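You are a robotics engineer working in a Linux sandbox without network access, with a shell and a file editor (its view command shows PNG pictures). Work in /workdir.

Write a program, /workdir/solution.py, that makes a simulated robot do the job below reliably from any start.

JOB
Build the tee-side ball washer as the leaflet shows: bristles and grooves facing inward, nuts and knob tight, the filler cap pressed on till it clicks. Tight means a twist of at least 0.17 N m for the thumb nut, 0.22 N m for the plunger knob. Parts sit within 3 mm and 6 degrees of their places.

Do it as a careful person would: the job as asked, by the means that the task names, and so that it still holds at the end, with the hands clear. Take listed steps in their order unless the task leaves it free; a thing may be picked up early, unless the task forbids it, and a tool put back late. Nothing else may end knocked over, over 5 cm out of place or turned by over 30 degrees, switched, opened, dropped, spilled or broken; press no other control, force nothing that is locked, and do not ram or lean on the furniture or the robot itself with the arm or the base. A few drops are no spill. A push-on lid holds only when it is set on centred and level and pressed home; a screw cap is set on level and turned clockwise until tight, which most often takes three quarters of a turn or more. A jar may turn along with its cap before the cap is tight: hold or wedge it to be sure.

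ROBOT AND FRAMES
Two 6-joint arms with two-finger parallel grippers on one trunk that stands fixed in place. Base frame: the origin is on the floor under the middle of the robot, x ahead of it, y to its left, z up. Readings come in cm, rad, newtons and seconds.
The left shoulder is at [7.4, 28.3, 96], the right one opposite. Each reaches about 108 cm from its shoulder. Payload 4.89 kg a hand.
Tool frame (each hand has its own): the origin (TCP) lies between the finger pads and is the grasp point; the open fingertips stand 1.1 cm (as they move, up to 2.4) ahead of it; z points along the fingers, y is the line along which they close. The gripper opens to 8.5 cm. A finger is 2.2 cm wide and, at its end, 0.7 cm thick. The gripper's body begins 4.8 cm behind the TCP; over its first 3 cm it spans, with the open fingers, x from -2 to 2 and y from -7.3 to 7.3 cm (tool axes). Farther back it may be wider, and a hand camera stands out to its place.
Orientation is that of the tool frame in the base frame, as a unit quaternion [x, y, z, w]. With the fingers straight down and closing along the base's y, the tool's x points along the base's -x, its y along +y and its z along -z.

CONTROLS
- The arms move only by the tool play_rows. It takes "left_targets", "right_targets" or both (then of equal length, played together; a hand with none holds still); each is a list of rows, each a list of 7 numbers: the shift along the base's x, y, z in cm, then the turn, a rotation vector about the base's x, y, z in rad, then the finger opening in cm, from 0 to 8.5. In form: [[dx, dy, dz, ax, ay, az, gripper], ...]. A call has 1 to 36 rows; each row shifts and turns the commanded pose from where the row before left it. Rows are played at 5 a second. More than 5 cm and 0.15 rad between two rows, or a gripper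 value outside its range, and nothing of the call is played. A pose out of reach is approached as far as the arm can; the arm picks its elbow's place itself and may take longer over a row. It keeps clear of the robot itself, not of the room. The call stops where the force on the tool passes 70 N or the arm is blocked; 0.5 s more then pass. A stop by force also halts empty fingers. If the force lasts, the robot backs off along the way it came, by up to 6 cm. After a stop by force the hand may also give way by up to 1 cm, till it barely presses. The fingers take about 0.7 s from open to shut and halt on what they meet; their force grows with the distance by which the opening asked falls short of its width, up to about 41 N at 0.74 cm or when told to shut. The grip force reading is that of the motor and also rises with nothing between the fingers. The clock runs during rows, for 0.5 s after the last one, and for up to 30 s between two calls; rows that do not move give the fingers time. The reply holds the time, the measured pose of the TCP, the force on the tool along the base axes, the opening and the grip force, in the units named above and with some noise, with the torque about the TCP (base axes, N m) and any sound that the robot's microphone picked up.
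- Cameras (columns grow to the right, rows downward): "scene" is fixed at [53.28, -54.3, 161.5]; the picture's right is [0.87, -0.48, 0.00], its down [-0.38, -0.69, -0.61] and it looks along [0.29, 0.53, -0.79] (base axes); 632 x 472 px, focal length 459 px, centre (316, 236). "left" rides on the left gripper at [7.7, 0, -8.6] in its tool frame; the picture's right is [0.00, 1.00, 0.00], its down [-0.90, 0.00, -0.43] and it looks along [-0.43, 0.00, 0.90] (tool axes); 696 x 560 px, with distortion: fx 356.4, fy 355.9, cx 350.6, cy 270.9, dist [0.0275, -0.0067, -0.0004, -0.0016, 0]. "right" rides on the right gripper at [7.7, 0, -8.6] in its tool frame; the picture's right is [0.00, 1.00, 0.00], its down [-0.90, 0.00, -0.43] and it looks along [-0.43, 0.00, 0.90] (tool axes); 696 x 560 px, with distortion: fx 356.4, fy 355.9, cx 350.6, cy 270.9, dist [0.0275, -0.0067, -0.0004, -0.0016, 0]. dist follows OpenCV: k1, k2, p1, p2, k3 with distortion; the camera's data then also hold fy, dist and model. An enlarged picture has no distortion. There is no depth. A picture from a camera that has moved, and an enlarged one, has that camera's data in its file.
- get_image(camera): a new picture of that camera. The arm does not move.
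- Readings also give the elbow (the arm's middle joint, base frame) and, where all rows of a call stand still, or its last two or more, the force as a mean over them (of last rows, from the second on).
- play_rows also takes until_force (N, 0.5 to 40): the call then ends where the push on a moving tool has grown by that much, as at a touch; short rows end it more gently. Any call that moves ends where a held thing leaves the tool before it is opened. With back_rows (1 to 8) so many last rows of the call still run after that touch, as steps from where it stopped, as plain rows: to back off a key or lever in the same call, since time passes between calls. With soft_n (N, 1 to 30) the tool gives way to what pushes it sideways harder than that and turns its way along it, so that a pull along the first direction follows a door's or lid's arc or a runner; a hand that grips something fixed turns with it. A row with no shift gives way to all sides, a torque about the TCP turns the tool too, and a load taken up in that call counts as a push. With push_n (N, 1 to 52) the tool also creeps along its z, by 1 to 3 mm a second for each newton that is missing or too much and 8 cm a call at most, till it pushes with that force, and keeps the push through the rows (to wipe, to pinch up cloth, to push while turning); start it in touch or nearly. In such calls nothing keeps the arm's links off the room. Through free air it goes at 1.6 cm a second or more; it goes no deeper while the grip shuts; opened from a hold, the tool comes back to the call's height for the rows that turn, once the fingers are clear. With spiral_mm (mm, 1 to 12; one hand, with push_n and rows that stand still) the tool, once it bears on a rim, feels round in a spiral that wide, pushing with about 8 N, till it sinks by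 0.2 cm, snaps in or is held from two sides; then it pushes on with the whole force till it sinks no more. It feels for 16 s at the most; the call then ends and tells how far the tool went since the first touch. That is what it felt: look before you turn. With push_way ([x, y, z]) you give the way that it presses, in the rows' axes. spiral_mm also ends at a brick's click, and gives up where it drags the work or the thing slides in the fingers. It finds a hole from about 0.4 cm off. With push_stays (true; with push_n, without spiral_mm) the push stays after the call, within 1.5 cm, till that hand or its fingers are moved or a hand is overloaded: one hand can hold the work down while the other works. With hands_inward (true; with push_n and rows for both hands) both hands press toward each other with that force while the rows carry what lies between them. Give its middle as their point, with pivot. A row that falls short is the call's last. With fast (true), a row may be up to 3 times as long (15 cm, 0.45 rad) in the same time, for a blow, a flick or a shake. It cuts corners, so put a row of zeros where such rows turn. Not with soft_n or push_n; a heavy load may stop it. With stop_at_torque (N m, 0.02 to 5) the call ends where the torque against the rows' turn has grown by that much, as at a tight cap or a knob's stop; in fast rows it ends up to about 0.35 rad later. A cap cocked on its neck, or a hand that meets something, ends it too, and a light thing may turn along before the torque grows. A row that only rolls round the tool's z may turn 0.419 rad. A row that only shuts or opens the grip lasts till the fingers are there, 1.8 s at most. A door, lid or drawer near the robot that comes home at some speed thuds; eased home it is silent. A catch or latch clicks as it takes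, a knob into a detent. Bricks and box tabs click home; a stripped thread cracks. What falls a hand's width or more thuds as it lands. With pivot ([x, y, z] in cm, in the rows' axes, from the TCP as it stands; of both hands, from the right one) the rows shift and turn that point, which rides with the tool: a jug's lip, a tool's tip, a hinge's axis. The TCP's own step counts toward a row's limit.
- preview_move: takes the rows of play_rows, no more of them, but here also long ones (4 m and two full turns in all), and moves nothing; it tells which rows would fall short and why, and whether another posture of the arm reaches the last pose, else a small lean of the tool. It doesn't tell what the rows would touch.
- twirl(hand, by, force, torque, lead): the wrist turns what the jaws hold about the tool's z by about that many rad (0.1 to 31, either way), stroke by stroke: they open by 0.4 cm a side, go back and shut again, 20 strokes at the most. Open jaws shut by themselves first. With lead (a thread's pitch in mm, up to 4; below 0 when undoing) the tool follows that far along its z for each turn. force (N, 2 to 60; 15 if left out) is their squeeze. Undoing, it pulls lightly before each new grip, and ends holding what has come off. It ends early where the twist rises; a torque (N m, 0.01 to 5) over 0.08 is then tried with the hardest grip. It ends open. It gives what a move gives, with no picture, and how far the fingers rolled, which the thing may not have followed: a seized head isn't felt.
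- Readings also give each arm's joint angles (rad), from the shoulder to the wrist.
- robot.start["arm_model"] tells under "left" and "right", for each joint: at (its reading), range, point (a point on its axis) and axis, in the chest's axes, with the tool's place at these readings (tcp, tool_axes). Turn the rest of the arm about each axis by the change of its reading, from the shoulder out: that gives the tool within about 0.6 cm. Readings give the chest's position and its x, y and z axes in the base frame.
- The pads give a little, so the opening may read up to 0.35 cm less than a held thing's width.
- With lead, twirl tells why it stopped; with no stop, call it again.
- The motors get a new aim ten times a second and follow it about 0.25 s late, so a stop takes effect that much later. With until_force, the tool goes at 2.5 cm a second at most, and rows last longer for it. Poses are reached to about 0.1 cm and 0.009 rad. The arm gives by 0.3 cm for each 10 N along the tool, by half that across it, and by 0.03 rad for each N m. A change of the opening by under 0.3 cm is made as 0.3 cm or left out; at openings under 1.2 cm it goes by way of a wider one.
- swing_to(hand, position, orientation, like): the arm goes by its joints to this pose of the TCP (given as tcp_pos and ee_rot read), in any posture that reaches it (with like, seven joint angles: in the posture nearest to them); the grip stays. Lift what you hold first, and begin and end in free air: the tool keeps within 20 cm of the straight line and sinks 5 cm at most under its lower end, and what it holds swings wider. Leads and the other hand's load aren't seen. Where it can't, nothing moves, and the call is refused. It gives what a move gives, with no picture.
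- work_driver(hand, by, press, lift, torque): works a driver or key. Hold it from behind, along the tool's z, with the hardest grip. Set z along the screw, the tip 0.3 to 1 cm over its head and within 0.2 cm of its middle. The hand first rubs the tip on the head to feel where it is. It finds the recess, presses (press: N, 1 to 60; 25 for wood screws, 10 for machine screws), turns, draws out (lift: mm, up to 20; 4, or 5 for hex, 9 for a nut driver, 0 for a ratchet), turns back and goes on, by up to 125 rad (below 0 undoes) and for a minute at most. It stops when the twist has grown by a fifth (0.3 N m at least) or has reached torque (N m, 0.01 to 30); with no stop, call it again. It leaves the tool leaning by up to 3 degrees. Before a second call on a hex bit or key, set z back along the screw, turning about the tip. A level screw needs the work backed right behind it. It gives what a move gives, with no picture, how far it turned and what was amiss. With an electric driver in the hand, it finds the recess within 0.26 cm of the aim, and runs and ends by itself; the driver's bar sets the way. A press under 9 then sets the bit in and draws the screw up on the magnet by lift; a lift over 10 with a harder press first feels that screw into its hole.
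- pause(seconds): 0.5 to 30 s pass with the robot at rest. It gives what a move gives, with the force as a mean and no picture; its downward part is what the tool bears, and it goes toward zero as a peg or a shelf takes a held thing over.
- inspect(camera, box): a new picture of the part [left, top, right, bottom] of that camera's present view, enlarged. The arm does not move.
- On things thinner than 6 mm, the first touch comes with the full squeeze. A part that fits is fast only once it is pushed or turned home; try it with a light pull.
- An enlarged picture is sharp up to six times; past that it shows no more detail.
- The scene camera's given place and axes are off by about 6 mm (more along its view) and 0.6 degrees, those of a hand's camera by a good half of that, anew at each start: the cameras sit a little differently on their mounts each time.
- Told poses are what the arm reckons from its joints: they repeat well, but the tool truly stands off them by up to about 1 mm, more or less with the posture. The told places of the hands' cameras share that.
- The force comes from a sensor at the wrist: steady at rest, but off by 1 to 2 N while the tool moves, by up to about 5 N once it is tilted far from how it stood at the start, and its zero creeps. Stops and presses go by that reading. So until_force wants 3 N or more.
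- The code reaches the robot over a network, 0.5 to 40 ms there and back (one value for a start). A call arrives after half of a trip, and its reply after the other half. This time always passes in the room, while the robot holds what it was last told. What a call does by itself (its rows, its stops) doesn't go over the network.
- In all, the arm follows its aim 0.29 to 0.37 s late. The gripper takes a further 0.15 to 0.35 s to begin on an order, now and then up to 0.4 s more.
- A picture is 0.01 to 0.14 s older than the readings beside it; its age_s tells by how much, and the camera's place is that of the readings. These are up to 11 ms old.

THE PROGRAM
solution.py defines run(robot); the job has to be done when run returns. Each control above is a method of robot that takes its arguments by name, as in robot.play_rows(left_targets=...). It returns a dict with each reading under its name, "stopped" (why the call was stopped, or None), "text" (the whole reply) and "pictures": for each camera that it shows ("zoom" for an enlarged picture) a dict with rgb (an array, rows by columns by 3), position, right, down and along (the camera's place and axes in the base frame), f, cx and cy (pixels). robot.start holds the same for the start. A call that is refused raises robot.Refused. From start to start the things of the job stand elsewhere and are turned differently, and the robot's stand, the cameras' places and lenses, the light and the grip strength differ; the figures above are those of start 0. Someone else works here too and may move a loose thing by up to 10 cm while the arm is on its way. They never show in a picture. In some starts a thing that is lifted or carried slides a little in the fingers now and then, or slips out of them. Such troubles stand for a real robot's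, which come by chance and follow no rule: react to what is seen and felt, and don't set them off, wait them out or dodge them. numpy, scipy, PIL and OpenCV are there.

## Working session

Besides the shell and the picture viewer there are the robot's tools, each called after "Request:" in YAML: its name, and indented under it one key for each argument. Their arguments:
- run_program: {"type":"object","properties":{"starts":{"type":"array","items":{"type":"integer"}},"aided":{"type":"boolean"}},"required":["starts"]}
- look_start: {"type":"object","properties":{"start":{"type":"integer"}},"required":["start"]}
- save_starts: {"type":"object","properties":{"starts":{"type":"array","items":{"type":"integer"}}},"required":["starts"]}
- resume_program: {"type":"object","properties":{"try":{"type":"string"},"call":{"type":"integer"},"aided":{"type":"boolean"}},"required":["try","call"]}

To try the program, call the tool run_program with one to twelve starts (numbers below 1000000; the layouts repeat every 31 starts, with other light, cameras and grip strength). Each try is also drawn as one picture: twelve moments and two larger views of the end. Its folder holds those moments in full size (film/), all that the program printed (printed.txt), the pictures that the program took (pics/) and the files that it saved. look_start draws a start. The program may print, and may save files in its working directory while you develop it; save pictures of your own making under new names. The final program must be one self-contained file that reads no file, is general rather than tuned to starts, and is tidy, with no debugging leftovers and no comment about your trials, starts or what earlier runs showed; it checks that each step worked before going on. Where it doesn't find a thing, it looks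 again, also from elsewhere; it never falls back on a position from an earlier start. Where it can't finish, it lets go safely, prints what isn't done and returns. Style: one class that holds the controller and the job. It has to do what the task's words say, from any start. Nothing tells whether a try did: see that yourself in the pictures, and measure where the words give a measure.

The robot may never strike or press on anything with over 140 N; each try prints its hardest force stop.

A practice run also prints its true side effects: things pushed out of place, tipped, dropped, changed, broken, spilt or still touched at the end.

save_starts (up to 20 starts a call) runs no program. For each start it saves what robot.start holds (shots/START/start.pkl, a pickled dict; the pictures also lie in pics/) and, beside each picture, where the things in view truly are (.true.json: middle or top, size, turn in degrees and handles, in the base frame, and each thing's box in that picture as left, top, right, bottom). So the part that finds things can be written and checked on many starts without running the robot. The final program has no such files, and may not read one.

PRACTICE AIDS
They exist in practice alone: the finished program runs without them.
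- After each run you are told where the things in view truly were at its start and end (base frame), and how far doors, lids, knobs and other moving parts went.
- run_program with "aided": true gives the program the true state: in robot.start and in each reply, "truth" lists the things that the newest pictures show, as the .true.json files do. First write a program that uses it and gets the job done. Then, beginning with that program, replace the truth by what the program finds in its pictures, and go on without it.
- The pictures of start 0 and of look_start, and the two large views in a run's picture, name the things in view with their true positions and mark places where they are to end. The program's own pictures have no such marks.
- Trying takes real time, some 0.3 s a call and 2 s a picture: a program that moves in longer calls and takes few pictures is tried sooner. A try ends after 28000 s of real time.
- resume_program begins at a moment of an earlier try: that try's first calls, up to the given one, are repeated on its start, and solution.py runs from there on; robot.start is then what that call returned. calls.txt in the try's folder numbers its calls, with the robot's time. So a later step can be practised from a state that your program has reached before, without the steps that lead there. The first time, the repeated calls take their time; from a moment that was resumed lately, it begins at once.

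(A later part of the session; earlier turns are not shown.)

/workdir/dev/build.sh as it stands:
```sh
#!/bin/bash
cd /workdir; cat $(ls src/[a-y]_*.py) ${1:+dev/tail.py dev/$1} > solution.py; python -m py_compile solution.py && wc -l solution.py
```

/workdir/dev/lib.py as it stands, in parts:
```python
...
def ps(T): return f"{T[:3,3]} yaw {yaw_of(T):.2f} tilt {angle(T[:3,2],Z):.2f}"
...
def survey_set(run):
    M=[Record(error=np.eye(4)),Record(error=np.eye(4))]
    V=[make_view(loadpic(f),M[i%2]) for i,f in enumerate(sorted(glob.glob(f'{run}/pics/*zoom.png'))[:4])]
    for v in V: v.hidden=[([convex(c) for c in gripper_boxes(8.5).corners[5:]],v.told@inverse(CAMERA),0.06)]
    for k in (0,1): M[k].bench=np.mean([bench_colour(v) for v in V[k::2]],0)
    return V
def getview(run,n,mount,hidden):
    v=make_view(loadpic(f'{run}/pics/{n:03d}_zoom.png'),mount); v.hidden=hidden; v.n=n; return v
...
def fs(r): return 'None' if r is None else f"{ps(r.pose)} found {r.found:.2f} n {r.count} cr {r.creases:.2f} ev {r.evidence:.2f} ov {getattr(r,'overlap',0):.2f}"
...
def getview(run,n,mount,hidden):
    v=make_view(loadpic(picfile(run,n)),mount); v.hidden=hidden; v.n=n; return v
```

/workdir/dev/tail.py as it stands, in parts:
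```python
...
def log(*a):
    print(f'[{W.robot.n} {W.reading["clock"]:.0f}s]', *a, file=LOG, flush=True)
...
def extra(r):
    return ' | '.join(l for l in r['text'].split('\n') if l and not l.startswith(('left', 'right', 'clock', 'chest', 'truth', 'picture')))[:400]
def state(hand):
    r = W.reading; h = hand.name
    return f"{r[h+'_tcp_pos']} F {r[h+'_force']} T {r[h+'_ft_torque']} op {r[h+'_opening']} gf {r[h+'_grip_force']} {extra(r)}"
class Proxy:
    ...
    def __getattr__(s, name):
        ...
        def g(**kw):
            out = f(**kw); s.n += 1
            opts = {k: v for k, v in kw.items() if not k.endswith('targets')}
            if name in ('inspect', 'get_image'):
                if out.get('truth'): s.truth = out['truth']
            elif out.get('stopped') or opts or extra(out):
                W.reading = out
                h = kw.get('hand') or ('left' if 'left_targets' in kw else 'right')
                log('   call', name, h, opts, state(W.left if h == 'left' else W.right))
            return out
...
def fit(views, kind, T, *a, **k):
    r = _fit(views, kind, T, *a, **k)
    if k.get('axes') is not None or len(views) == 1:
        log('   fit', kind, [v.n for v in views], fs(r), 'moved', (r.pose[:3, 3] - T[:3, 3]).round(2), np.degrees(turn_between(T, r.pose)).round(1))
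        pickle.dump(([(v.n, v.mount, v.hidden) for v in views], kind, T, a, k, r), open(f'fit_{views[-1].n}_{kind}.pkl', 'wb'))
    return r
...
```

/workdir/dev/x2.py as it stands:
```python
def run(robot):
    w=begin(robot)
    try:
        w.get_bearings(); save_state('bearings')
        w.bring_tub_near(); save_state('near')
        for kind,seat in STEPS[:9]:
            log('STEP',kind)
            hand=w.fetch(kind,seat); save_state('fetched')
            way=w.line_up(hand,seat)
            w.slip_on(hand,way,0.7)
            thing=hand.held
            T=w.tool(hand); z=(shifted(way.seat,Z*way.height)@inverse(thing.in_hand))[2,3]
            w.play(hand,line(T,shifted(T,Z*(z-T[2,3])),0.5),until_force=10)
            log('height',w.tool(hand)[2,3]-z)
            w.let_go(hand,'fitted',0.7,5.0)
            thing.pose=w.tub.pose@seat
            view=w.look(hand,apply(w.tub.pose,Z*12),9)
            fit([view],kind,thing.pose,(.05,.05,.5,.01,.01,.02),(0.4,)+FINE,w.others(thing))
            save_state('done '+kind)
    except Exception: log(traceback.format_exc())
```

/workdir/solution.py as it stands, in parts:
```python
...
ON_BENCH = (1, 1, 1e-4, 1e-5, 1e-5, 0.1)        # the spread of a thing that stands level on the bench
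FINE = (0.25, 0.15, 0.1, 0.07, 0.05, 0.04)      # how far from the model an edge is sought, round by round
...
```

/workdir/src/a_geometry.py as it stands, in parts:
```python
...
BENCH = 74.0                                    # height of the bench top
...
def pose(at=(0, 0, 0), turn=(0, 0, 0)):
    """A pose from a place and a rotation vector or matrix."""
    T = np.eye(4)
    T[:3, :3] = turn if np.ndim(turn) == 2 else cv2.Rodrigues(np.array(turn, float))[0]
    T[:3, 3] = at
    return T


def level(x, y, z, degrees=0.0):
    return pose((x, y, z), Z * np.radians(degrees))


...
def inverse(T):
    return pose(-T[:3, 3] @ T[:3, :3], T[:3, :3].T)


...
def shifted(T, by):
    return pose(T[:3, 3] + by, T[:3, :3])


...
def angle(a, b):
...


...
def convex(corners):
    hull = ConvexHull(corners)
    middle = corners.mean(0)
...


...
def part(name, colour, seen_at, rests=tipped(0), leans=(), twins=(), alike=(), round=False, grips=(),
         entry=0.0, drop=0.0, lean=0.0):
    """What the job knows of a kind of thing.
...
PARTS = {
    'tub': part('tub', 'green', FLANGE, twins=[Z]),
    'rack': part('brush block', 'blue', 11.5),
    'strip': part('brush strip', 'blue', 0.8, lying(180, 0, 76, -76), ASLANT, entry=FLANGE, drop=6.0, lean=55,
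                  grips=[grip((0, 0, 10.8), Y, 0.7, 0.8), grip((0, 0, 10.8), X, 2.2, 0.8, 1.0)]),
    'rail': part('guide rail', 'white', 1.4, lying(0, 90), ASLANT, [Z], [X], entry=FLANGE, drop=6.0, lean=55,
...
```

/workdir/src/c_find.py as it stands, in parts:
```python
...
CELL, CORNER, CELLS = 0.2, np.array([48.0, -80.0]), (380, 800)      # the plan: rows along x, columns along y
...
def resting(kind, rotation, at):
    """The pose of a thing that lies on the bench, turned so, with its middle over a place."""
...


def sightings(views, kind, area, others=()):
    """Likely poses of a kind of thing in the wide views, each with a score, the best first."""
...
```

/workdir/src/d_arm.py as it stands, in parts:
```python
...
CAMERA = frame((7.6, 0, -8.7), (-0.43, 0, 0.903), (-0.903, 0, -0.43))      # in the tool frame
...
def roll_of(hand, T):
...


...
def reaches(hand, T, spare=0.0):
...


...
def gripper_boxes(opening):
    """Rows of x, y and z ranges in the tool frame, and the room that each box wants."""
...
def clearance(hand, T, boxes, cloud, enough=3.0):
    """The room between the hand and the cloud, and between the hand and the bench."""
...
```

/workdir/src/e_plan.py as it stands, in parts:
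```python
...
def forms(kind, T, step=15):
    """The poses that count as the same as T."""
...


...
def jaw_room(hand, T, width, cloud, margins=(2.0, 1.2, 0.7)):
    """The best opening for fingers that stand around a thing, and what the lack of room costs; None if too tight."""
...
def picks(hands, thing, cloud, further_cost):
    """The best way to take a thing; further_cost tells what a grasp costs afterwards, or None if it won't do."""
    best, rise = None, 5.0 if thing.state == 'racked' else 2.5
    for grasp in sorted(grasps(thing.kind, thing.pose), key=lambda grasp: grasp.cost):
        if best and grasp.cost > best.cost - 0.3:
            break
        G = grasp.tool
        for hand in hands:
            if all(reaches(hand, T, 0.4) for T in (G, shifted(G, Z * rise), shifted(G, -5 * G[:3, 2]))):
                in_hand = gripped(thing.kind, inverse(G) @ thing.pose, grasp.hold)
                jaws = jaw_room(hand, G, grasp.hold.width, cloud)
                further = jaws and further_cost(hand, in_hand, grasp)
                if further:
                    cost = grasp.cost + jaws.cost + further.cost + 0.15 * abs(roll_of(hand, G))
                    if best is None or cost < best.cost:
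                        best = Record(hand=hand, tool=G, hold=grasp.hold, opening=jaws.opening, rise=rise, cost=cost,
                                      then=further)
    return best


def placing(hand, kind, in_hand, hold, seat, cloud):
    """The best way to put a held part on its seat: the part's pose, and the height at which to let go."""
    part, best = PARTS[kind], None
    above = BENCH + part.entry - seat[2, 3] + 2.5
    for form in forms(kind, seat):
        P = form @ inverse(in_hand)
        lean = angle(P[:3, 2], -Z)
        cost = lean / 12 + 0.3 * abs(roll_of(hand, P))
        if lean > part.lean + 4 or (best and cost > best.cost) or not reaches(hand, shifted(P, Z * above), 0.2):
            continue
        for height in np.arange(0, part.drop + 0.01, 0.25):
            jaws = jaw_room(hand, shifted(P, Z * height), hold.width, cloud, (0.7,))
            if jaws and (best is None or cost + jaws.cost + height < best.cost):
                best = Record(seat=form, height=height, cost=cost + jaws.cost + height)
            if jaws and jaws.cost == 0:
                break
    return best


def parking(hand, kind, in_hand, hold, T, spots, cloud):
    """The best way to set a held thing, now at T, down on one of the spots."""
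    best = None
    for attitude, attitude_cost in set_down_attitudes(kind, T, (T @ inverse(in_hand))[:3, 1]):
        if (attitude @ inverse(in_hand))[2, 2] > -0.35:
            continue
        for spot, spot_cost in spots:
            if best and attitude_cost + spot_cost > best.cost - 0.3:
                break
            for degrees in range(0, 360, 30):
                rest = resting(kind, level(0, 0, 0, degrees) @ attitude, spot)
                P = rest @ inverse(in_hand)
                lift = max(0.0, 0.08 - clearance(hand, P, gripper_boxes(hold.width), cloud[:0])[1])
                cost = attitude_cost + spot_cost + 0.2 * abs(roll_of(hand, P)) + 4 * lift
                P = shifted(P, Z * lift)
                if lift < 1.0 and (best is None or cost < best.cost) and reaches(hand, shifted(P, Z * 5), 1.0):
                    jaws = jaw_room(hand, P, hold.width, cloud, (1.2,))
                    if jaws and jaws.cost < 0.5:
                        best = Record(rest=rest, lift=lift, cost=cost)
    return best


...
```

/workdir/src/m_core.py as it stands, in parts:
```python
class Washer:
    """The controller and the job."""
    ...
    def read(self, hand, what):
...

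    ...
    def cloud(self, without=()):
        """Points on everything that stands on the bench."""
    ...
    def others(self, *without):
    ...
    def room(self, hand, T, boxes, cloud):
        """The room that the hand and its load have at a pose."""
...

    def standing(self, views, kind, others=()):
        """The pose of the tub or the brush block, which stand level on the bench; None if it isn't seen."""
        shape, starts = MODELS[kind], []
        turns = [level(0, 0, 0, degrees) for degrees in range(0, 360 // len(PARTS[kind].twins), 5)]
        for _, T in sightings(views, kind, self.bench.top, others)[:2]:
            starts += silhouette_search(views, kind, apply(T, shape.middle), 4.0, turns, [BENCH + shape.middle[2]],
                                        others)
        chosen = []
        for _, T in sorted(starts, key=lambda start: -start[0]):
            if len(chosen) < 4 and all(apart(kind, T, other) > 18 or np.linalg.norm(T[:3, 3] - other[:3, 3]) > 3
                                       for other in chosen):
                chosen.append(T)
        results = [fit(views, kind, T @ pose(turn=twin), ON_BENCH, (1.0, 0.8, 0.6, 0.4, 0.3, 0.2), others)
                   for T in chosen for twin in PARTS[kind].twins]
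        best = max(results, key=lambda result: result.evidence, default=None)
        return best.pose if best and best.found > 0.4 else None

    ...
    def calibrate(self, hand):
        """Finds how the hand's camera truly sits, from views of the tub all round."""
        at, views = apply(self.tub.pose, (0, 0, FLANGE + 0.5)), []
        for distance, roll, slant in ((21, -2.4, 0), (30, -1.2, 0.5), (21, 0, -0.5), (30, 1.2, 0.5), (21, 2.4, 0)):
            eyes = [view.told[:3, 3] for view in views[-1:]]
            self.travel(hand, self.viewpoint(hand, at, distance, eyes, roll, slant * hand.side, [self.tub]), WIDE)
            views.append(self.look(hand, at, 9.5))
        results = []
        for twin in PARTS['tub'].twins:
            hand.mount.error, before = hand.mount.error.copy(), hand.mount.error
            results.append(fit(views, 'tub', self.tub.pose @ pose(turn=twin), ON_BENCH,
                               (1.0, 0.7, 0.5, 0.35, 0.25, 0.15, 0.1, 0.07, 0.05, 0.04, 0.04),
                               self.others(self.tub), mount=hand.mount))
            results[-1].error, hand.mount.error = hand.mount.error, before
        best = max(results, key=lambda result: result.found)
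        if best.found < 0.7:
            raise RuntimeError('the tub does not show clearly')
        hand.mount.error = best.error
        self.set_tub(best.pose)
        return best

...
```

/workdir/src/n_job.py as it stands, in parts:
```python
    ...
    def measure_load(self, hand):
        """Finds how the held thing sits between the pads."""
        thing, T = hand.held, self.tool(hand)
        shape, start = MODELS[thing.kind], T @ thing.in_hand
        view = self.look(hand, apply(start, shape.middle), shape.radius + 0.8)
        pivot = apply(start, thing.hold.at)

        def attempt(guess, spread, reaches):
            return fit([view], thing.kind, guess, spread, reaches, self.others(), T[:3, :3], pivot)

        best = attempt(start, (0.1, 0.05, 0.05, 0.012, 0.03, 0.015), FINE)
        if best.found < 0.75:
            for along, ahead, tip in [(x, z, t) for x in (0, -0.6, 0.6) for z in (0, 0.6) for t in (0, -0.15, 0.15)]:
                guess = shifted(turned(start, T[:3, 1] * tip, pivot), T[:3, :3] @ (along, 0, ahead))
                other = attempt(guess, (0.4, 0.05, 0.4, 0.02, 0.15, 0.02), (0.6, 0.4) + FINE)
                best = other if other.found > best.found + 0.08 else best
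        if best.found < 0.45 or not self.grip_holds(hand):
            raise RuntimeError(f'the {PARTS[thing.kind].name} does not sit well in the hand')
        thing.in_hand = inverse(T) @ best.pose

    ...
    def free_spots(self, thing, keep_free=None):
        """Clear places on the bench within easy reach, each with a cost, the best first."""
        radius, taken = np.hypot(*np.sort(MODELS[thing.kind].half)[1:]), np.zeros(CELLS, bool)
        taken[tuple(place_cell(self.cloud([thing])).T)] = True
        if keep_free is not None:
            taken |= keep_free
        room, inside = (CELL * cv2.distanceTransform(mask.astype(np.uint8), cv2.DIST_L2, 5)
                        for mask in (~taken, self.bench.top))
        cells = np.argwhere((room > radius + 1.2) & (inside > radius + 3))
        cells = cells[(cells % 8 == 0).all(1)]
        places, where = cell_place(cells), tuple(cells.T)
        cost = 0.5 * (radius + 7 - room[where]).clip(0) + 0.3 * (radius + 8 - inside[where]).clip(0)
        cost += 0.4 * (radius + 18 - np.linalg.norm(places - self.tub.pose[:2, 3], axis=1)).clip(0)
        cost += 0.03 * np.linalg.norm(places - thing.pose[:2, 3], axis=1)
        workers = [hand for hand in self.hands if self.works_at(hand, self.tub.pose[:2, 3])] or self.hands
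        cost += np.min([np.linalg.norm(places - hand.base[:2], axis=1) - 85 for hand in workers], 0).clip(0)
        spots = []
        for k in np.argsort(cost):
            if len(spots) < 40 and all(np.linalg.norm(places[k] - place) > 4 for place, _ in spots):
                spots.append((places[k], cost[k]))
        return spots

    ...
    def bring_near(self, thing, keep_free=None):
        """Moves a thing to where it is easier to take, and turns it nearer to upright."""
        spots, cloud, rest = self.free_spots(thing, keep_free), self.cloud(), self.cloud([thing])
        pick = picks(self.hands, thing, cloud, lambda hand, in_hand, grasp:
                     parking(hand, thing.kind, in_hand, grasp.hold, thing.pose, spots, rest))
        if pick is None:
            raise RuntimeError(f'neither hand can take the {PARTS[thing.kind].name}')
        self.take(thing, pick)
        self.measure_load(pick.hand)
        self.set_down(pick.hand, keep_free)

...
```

View /workdir/pics/m.png

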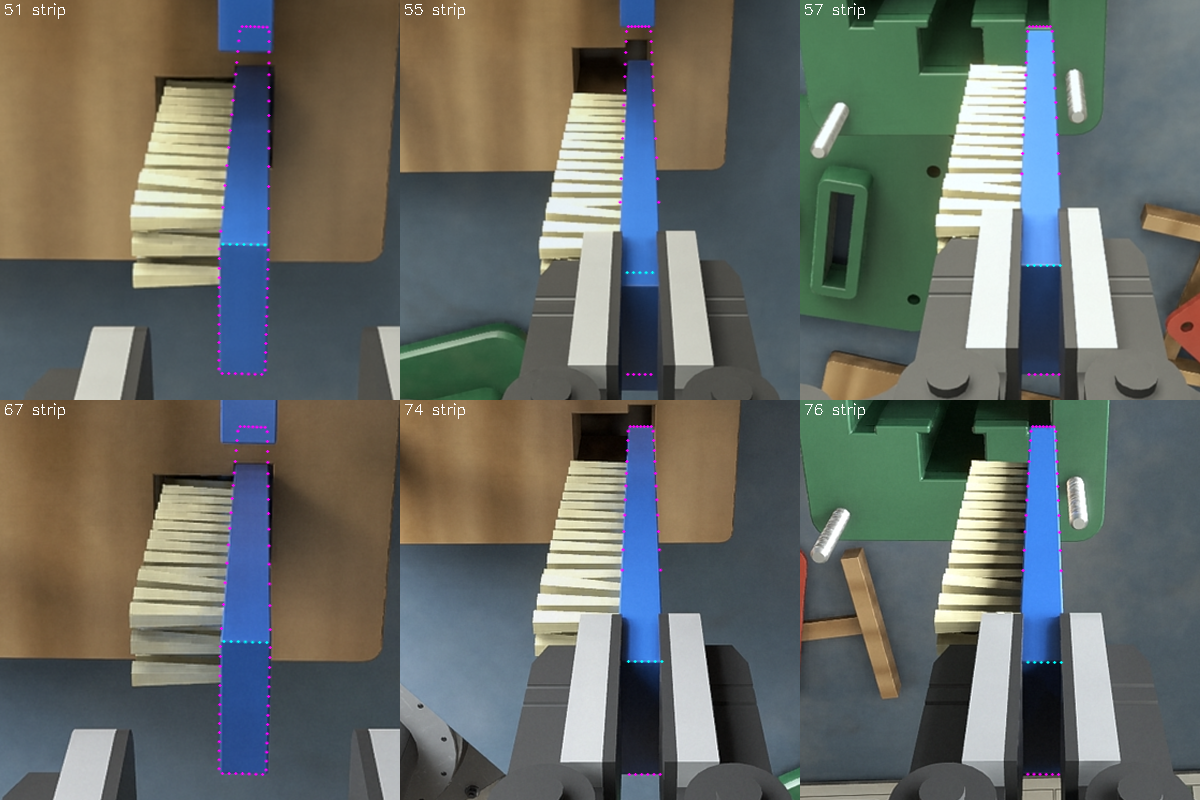

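```bash
cd /workdir; python - <<'E'
p='src/e_plan.py'; s=open(p).read()
s=s.replace('''    """The best way to take a thing; further_cost tells what a grasp costs afterwards, or None if it won't do."""''','''    """The best way to take a thing; further_cost plans what follows a grasp, within a budget."""''')
s=s.replace('''                jaws = jaw_room(hand, G, grasp.hold.width, cloud)
                further = jaws and further_cost(hand, in_hand, grasp)
                if further:
                    cost = grasp.cost + jaws.cost + further.cost + 0.15 * abs(roll_of(hand, G))
                    if best is None or cost < best.cost:
                        best = Record(hand=hand, tool=G, hold=grasp.hold, opening=jaws.opening, rise=rise, cost=cost,
                                      then=further)
''','''                cost = grasp.cost + 0.15 * abs(roll_of(hand, G))
                further = further_cost(hand, in_hand, grasp, best.cost - 0.1 - cost if best else 99)
                jaws = further and jaw_room(hand, G, grasp.hold.width, cloud)
                if jaws and (best is None or cost + further.cost + jaws.cost < best.cost):
                    best = Record(hand=hand, tool=G, hold=grasp.hold, opening=jaws.opening, rise=rise,
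                                  cost=cost + further.cost + jaws.cost, then=further)
''')
s=s.replace("def placing(hand, kind, in_hand, hold, seat, cloud):","def placing(hand, kind, in_hand, hold, seat, cloud, budget=99):")
s=s.replace('''    above = BENCH + part.entry - seat[2, 3] + 2.5
    for form in forms(kind, seat):
        P = form @ inverse(in_hand)
        lean = angle(P[:3, 2], -Z)
        cost = lean / 12 + 0.3 * abs(roll_of(hand, P))
        if lean > part.lean + 4 or (best and cost > best.cost) or not reaches(hand, shifted(P, Z * above), 0.2):
            continue
''','''    above = BENCH + part.entry - seat[2, 3] + 2.5
    for form in forms(kind, seat):
        P = form @ inverse(in_hand)
        lean = angle(P[:3, 2], -Z)
        if lean > part.lean + 4:
            continue
        cost = lean / 12 + 0.3 * abs(roll_of(hand, P))
        if cost > budget or not reaches(hand, shifted(P, Z * above), 0.2):
            continue
''')
s=s.replace('''            if jaws and (best is None or cost + jaws.cost + height < best.cost):
                best = Record(seat=form, height=height, cost=cost + jaws.cost + height)
            if jaws and jaws.cost == 0:
                break
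''','''            if jaws and cost + jaws.cost + height < budget:
                budget = cost + jaws.cost + height
                best = Record(seat=form, height=height, cost=budget)
            if cost + height > budget - 0.25:
                break
''')
s=s.replace("def parking(hand, kind, in_hand, hold, T, spots, cloud):","def parking(hand, kind, in_hand, hold, T, spots, cloud, budget=99):")
s=s.replace('''        if (attitude @ inverse(in_hand))[2, 2] > -0.35:
            continue
        for spot, spot_cost in spots:
            if best and attitude_cost + spot_cost > best.cost - 0.3:
                break
            for degrees in range(0, 360, 30):
                rest = resting(kind, level(0, 0, 0, degrees) @ attitude, spot)
                P = rest @ inverse(in_hand)
                lift = max(0.0, 0.08 - clearance(hand, P, gripper_boxes(hold.width), cloud[:0])[1])
                cost = attitude_cost + spot_cost + 0.2 * abs(roll_of(hand, P)) + 4 * lift
                P = shifted(P, Z * lift)
                if lift < 1.0 and (best is None or cost < best.cost) and reaches(hand, shifted(P, Z * 5), 1.0):
                    jaws = jaw_room(hand, P, hold.width, cloud, (1.2,))
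                    if jaws and jaws.cost < 0.5:
                        best = Record(rest=rest, lift=lift, cost=cost)
''','''        P = resting(kind, attitude, hand.base) @ inverse(in_hand)
        lift = max(0.0, 0.08 - clearance(hand, P, gripper_boxes(hold.width), cloud[:0])[1])
        if P[2, 2] > -0.35 or lift > 1.0:
            continue
        rests = [resting(kind, level(0, 0, 0, degrees) @ attitude, np.zeros(2)) for degrees in range(0, 360, 30)]
        for spot, spot_cost in spots:
            least = attitude_cost + spot_cost + 4 * lift
            if least > budget - 0.2:
                break
            if np.linalg.norm(spot - hand.base[:2]) > 89 + 20 * np.hypot(*P[:2, 2]):
                continue
            for rest in (shifted(rest, (*spot, 0)) for rest in rests):
                tool = shifted(rest, Z * lift) @ inverse(in_hand)
                cost = least + 0.2 * abs(roll_of(hand, tool))
                if cost < budget and reaches(hand, shifted(tool, Z * 5), 1.0):
                    jaws = jaw_room(hand, tool, hold.width, cloud, (1.2,))
                    if jaws and jaws.cost < 0.5:
                        best, budget = Record(rest=rest, lift=lift, cost=cost), cost
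''')
open(p,'w').write(s)
p='src/n_job.py'; s=open(p).read()
s=s.replace('''lambda hand, in_hand, grasp:
                     parking(hand, thing.kind, in_hand, grasp.hold, thing.pose, spots, rest))''','''lambda hand, in_hand, grasp, budget:
                     parking(hand, thing.kind, in_hand, grasp.hold, thing.pose, spots, rest, budget))''')
s=s.replace('''lambda hand, in_hand, grasp:
                         None if PARTS[kind].round and grasp.aside else
                         placing(hand, kind, in_hand, grasp.hold, self.tub.pose @ seat, rest))''','''lambda hand, in_hand, grasp, budget:
                         None if PARTS[kind].round and grasp.aside else
                         placing(hand, kind, in_hand, grasp.hold, self.tub.pose @ seat, rest, budget))''')
s=s.replace("        if best.found < 0.75:\n","        if best.found < 0.88:\n")
s=s.replace("best = attempt(start, (0.1, 0.05, 0.05, 0.012, 0.03, 0.015), FINE)","best = attempt(start, (0.15, 0.1, 0.05, 0.012, 0.04, 0.015), FINE)")
s=s.replace("attempt(guess, (0.4, 0.05, 0.4, 0.02, 0.15, 0.02), (0.6, 0.4) + FINE)","attempt(guess, (0.4, 0.1, 0.3, 0.015, 0.12, 0.015), (0.6, 0.4) + FINE)")
s=s.replace("cost = 0.5 * (radius + 7 - room[where]).clip(0) + 0.3 * (radius + 8 - inside[where]).clip(0)","cost = 0.4 * (radius + 5 - room[where]).clip(0) + 0.3 * (radius + 7 - inside[where]).clip(0)")
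s=s.replace("cost += 0.4 * (radius + 18 - np","cost += 0.3 * (radius + 17 - np").replace("cost += 0.03 * np.linalg.norm(places - thing","cost += 0.06 * np.linalg.norm(places - thing")
open(p,'w').write(s)
p='src/m_core.py'; s=open(p).read()
s=s.replace('''        results = []
        for twin in PARTS['tub'].twins:
''','''        start, results = self.standing(views, 'tub', self.others(self.tub)), []
        for twin in () if start is None else PARTS['tub'].twins:
''')
s=s.replace("results.append(fit(views, 'tub', self.tub.pose @ pose(turn=twin), ON_BENCH,","results.append(fit(views, 'tub', start @ pose(turn=twin), ON_BENCH,")
s=s.replace('''        best = max(results, key=lambda result: result.found)
        if best.found < 0.7:''','''        best = max(results, key=lambda result: result.found, default=None)
        if best is None or best.found < 0.6:''')
open(p,'w').write(s)
p='dev/tail.py'; s=open(p).read()
s=s.replace('''    return ' | '.join(l for l in r['text'].split('\\n') if l and not l.startswith(('left', 'right', 'clock', 'chest', 'truth', 'picture')))[:400]''','''    t = ' | '.join(l for l in r['text'].split('\\n') if l and not l.startswith(('left', 'right', 'clock', 'chest', 'truth', 'picture')))
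    if 'changed by as much as was asked' in t: t = t[:17] + ' TOUCH ' + ' '.join(t.split('|')[1:])
    return t[:500]''')
s=s.replace("log('   call', name, h, opts, state(","log('   >', name.replace('play_rows', 'rows'), h[0], *(f'{k}={v}' for k, v in opts.items() if k != 'hand'), state(")
s=s.replace("if k.get('axes') is not None or len(views) == 1:","if len(views) == 1 and not (len(a) > 3 and a[1][0] > 0.5):")
open(p,'w').write(s)
E
sed -i 's/\[:25\]/[:9]/' src/n_job.py; dev/build.sh x2.py
```

```text
1662 solution.py
```

Request:
run_program:
  starts: [12,17,0]

```text
start 12: the program ran to its end; ended at 29 s after 17 calls; force stops 0; side effects: none; picture: runs/013_start12/film.png
truly, at the start (base frame, cm): washer tub middle [74.4, 4.7, 81.5], turned -71.0 degrees; brush strip middle [78.1, 41.7, 80.4], turned -91.0 degrees; brush strip middle [78.0, 36.7, 80.4], turned -91.0 degrees; brush strip middle [77.9, 31.7, 80.4], turned -91.0 degrees; brush strip middle [77.8, 26.7, 80.4], turned -91.0 degrees; guide rail middle [70.5, 42.8, 80.4], turned -91.0 degrees; guide rail middle [70.4, 38.3, 80.4], turned -91.0 degrees; ball paddle middle [70.2, 29.3, 82.8], turned -91.0 degrees; lid gasket middle [93.7, -12.8, 75.2], turned -124.0 degrees; washer cover middle [66.6, -13.7, 75.6], turned -86.0 degrees; splash bumper middle [82.4, -44.4, 74.4], turned 14.0 degrees; thumb nut middle [89.3, -29.8, 75.5], turned -123.0 degrees; thumb nut middle [92.7, -24.7, 74.8], turned 129.0 degrees; thumb nut middle [72.4, -37.2, 75.5], turned 175.0 degrees; thumb nut middle [62.4, -30.8, 74.5], turned 110.0 degrees; plunger knob middle [94.2, -42.5, 76.0], turned -31.0 degrees
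truly, at the end (base frame, cm): washer tub middle [74.4, 4.7, 81.5], turned -71.0 degrees; brush strip middle [78.1, 41.7, 80.4], turned -91.0 degrees; brush strip middle [78.0, 36.7, 80.4], turned -91.0 degrees; brush strip middle [77.9, 31.7, 80.4], turned -91.0 degrees; brush strip middle [77.8, 26.7, 80.4], turned -91.0 degrees; guide rail middle [70.5, 42.8, 80.4], turned -91.0 degrees; guide rail middle [70.4, 38.3, 80.4], turned -91.0 degrees; ball paddle middle [70.2, 29.3, 82.8], turned -91.0 degrees; lid gasket middle [93.7, -12.8, 75.2], turned -124.0 degrees; washer cover middle [66.6, -13.7, 75.6], turned -86.0 degrees; splash bumper middle [82.4, -44.4, 74.4], turned 14.0 degrees; thumb nut middle [89.3, -29.8, 75.5], turned -123.0 degrees; thumb nut middle [92.7, -24.7, 74.8], turned 129.0 degrees; thumb nut middle [72.4, -37.2, 75.5], turned 175.0 degrees; thumb nut middle [62.4, -30.8, 74.5], turned 110.0 degrees; plunger knob middle [94.2, -42.5, 76.0], turned -31.0 degrees

start 17: the program ran to its end; ended at 29 s after 17 calls; force stops 0; side effects: none; picture: runs/013_start17/film.png
truly, at the start (base frame, cm): washer tub middle [72.3, 9.7, 81.5], turned -9.0 degrees; brush strip middle [82.2, 40.8, 80.4], turned -129.0 degrees; brush strip middle [79.1, 36.9, 80.4], turned -129.0 degrees; brush strip middle [76.0, 33.0, 80.4], turned -129.0 degrees; brush strip middle [72.9, 29.1, 80.4], turned -129.0 degrees; guide rail middle [76.9, 46.3, 80.4], turned -129.0 degrees; guide rail middle [74.1, 42.8, 80.4], turned -129.0 degrees; ball paddle middle [68.4, 35.8, 82.8], turned -129.0 degrees; lid gasket middle [85.2, -14.9, 75.2], turned 71.0 degrees; washer cover middle [68.5, -6.6, 75.6], turned -14.0 degrees; splash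 bumper middle [76.2, -44.0, 74.4], turned -39.0 degrees; thumb nut middle [72.1, -17.6, 74.5], turned -146.0 degrees; thumb nut middle [70.9, -25.6, 75.5], turned 20.0 degrees; thumb nut middle [62.3, -19.7, 74.5], turned -9.0 degrees; thumb nut middle [87.2, -41.0, 74.5], turned 18.0 degrees; plunger knob middle [87.1, -29.3, 77.0], turned 1.0 degrees
truly, at the end (base frame, cm): washer tub middle [72.3, 9.7, 81.5], turned -9.0 degrees; brush strip middle [82.2, 40.8, 80.4], turned -129.0 degrees; brush strip middle [79.1, 36.9, 80.4], turned -129.0 degrees; brush strip middle [76.0, 33.0, 80.4], turned -129.0 degrees; brush strip middle [72.9, 29.1, 80.4], turned -129.0 degrees; guide rail middle [76.9, 46.3, 80.4], turned -129.0 degrees; guide rail middle [74.1, 42.8, 80.4], turned -129.0 degrees; ball paddle middle [68.4, 35.8, 82.8], turned -129.0 degrees; lid gasket middle [85.2, -14.9, 75.2], turned 71.0 degrees; washer cover middle [68.5, -6.6, 75.6], turned -14.0 degrees; splash bumper middle [76.2, -44.0, 74.4], turned -39.0 degrees; thumb nut middle [72.1, -17.6, 74.5], turned -146.0 degrees; thumb nut middle [70.9, -25.6, 75.5], turned 20.0 degrees; thumb nut middle [62.3, -19.7, 74.5], turned -9.0 degrees; thumb nut middle [87.2, -41.0, 74.5], turned 18.0 degrees; plunger knob middle [87.1, -29.3, 77.0], turned 1.0 degrees

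start 0: the program ran to its end; ended at 30 s after 17 calls; force stops 0; side effects: none; picture: runs/013_start0/film.png
truly, at the start (base frame, cm): washer tub middle [86.9, 20.0, 81.5], turned 177.0 degrees; brush strip middle [73.8, 47.2, 80.4], turned -91.0 degrees; brush strip middle [73.7, 42.2, 80.4], turned -91.0 degrees; brush strip middle [73.6, 37.2, 80.4], turned -91.0 degrees; brush strip middle [73.6, 32.2, 80.4], turned -91.0 degrees; guide rail middle [66.1, 48.3, 80.4], turned -91.0 degrees; guide rail middle [66.1, 43.8, 80.4], turned -91.0 degrees; ball paddle middle [65.9, 34.8, 82.8], turned -91.0 degrees; lid gasket middle [91.7, -8.9, 74.9], turned 9.0 degrees; washer cover middle [66.5, -2.6, 75.6], turned -31.0 degrees; splash bumper middle [87.6, -28.9, 75.4], turned -62.0 degrees; thumb nut middle [82.0, 4.8, 74.5], turned -100.0 degrees; thumb nut middle [96.2, -26.6, 74.5], turned -97.0 degrees; thumb nut middle [62.9, 17.8, 74.5], turned -54.0 degrees; thumb nut middle [71.1, -26.5, 75.5], turned -78.0 degrees; plunger knob middle [76.1, -37.0, 76.0], turned -62.0 degrees
truly, at the end (base frame, cm): washer tub middle [86.9, 20.0, 81.5], turned 177.0 degrees; brush strip middle [73.8, 47.2, 80.4], turned -91.0 degrees; brush strip middle [73.7, 42.2, 80.4], turned -91.0 degrees; brush strip middle [73.6, 37.2, 80.4], turned -91.0 degrees; brush strip middle [73.6, 32.2, 80.4], turned -91.0 degrees; guide rail middle [66.1, 48.3, 80.4], turned -91.0 degrees; guide rail middle [66.1, 43.8, 80.4], turned -91.0 degrees; ball paddle middle [65.9, 34.8, 82.8], turned -91.0 degrees; lid gasket middle [91.7, -8.9, 74.9], turned 9.0 degrees; washer cover middle [66.5, -2.6, 75.6], turned -31.0 degrees; splash bumper middle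 [87.6, -28.9, 75.4], turned -62.0 degrees; thumb nut middle [82.0, 4.8, 74.5], turned -100.0 degrees; thumb nut middle [96.2, -26.6, 74.5], turned -97.0 degrees; thumb nut middle [62.9, 17.8, 74.5], turned -54.0 degrees; thumb nut middle [71.1, -26.5, 75.5], turned -78.0 degrees; plunger knob middle [76.1, -37.0, 76.0], turned -62.0 degrees
```

```bash
cd /workdir; tail -8 runs/013_start12/log.txt
```

```text
    ~~~~~~~~~~~~~~^^^^^^
  File "solution.py", line 1599, in g
    try: r = f(self, *a, **k)
             ~^^^^^^^^^^^^^^^
  File "solution.py", line 1231, in calibrate
    raise RuntimeError('the tub does not show clearly')
RuntimeError: the tub does not show clearly
```

```bash
cd /workdir; cat > dev/v8.py <<'E'
exec(open('/workdir/dev/lib.py').read())
w=Washer.__new__(Washer); w.bench=Record(top=np.ones(CELLS,bool))
run='runs/013_start12'
S=survey_set(run); M=S[1].mount
calls=[int(l.split()[0]) for l in open(f'{run}/calls.txt') if l.split()[-1]=='inspect']
V=[]
for c in calls[-5:]:
    v=getview(run,c,M,[]); v.hidden=[([convex(c) for c in gripper_boxes(8.5).corners[5:]],v.told@inverse(CAMERA),0.06)]; V.append(v)
for s,T in sightings(V,'tub',w.bench.top)[:3]: print(s,ps(T))
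T=w.standing(V,'tub'); print(T)
T=level(74.4,4.7,74,-71)
print(fs(fit(V,'tub',T,ON_BENCH,(1.0,0.8,0.6,0.4,0.3,0.2))))
print(fs(fit(V,'tub',T,ON_BENCH,(1.0, 0.7, 0.5, 0.35, 0.25, 0.15, 0.1, 0.07, 0.05, 0.04, 0.04),mount=M)),M.error)
E
python dev/v8.py
```

```text
0.6412337422370911 [74.6  4.8 74. ] yaw 108.00 tilt 0.00
0.33829909563064575 [71.8  7.8 74. ] yaw 24.00 tilt 0.00
0.33323556184768677 [74.8  0.8 74. ] yaw 24.00 tilt 0.00
None
[74.56   5.034 74.   ] yaw -71.27 tilt 0.00 found 0.28 n 1397 cr 0.00 ev -1.02 ov 0.00
[74.396  4.816 74.   ] yaw -71.09 tilt 0.00 found 0.86 n 1420 cr 0.78 ev 1.92 ov 0.00 [[ 1.    -0.005 -0.007 -0.067]
 [ 0.004  1.    -0.005 -0.131]
 [ 0.007  0.005  1.    -0.216]
 [ 0.     0.     0.     1.   ]]
```

```bash
cd /workdir; python - <<'E'
p='src/m_core.py'; s=open(p).read()
s=s.replace("def standing(self, views, kind, others=()):","def standing(self, views, kind, others=(), least=0.4):")
s=s.replace("return best.pose if best and best.found > 0.4 else None","return best.pose if best and best.found > least else None")
s=s.replace("self.standing(views, 'tub', self.others(self.tub)), []","self.standing(views, 'tub', self.others(self.tub), 0), []")
open(p,'w').write(s)
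E
sed -i 's/^T=w.standing(V,.tub.); print(T)/T=w.standing(V,"tub",(),0); print(ps(T))/' dev/v8.py; python dev/v8.py | sed -n 4p; dev/build.sh x2.py
```

```text
[74.402  4.999 74.   ] yaw -70.43 tilt 0.00
1662 solution.py
```

Request:
run_program:
  starts: [12,0]

```text
start 12: the program ran to its end; ended at 379 s after 216 calls; force stops 0; side effects: none; picture: runs/014_start12/film.png
truly, at the start (base frame, cm): washer tub middle [74.4, 4.7, 81.5], turned -71.0 degrees; brush strip middle [78.1, 41.7, 80.4], turned -91.0 degrees; brush strip middle [78.0, 36.7, 80.4], turned -91.0 degrees; brush strip middle [77.9, 31.7, 80.4], turned -91.0 degrees; brush strip middle [77.8, 26.7, 80.4], turned -91.0 degrees; guide rail middle [70.5, 42.8, 80.4], turned -91.0 degrees; guide rail middle [70.4, 38.3, 80.4], turned -91.0 degrees; ball paddle middle [70.2, 29.3, 82.8], turned -91.0 degrees; lid gasket middle [93.7, -12.8, 75.2], turned -124.0 degrees; washer cover middle [66.6, -13.7, 75.6], turned -86.0 degrees; splash bumper middle [82.4, -44.4, 74.4], turned 14.0 degrees; thumb nut middle [89.3, -29.8, 75.5], turned -123.0 degrees; thumb nut middle [92.7, -24.7, 74.8], turned 129.0 degrees; thumb nut middle [72.4, -37.2, 75.5], turned 175.0 degrees; thumb nut middle [62.4, -30.8, 74.5], turned 110.0 degrees; plunger knob middle [94.2, -42.5, 76.0], turned -31.0 degrees
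truly, at the end (base frame, cm): washer tub middle [69.3, 5.4, 81.5], turned -74.0 degrees; brush strip middle [66.7, 6.0, 81.2], turned 105.0 degrees; brush strip middle [67.5, 3.5, 81.2], turned 107.0 degrees; brush strip middle [71.2, 7.3, 81.2], turned -74.0 degrees; brush strip middle [71.9, 4.8, 81.2], turned -73.0 degrees; guide rail middle [68.4, 8.7, 81.2], turned 106.0 degrees; guide rail middle [70.3, 2.2, 81.2], turned -73.0 degrees; ball paddle middle [69.3, 5.5, 83.6], turned -74.0 degrees; lid gasket middle [69.3, 5.3, 86.0], turned -73.0 degrees; washer cover middle [69.3, 5.5, 87.8], turned -73.0 degrees; splash bumper middle [82.4, -44.4, 74.4], turned 14.0 degrees; thumb nut middle [89.3, -29.8, 75.5], turned -123.0 degrees; thumb nut middle [92.7, -24.7, 74.8], turned 129.0 degrees; thumb nut middle [72.4, -37.2, 75.5], turned 175.0 degrees; thumb nut middle [62.4, -30.8, 74.5], turned 110.0 degrees; plunger knob middle [94.2, -42.5, 76.0], turned -31.0 degrees

start 0: the program ran to its end; ended at 196 s after 94 calls; force stops 0; side effects: none; picture: runs/014_start0/film.png
truly, at the start (base frame, cm): washer tub middle [86.9, 20.0, 81.5], turned 177.0 degrees; brush strip middle [73.8, 47.2, 80.4], turned -91.0 degrees; brush strip middle [73.7, 42.2, 80.4], turned -91.0 degrees; brush strip middle [73.6, 37.2, 80.4], turned -91.0 degrees; brush strip middle [73.6, 32.2, 80.4], turned -91.0 degrees; guide rail middle [66.1, 48.3, 80.4], turned -91.0 degrees; guide rail middle [66.1, 43.8, 80.4], turned -91.0 degrees; ball paddle middle [65.9, 34.8, 82.8], turned -91.0 degrees; lid gasket middle [91.7, -8.9, 74.9], turned 9.0 degrees; washer cover middle [66.5, -2.6, 75.6], turned -31.0 degrees; splash bumper middle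 [87.6, -28.9, 75.4], turned -62.0 degrees; thumb nut middle [82.0, 4.8, 74.5], turned -100.0 degrees; thumb nut middle [96.2, -26.6, 74.5], turned -97.0 degrees; thumb nut middle [62.9, 17.8, 74.5], turned -54.0 degrees; thumb nut middle [71.1, -26.5, 75.5], turned -78.0 degrees; plunger knob middle [76.1, -37.0, 76.0], turned -62.0 degrees
truly, at the end (base frame, cm): washer tub middle [72.0, 4.6, 81.5], turned 166.0 degrees; brush strip middle [73.8, 47.2, 80.4], turned -91.0 degrees; brush strip middle [73.7, 42.2, 80.4], turned -91.0 degrees; brush strip middle [73.6, 37.2, 80.4], turned -91.0 degrees; brush strip middle [66.5, 25.0, 75.0], turned -105.0 degrees; guide rail middle [66.1, 48.3, 80.4], turned -91.0 degrees; guide rail middle [66.1, 43.8, 80.4], turned -91.0 degrees; ball paddle middle [65.9, 34.8, 82.8], turned -91.0 degrees; lid gasket middle [91.7, -8.9, 74.9], turned 9.0 degrees; washer cover middle [91.2, 46.6, 75.6], turned -1.0 degrees; splash bumper middle [87.6, -28.9, 75.4], turned -62.0 degrees; thumb nut middle [78.4, -11.2, 74.5], turned -96.0 degrees; thumb nut middle [96.2, -26.6, 74.5], turned -97.0 degrees; thumb nut middle [62.9, 17.8, 74.5], turned -54.0 degrees; thumb nut middle [71.1, -26.5, 75.5], turned -78.0 degrees; plunger knob middle [76.1, -37.0, 76.0], turned -62.0 degrees
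```

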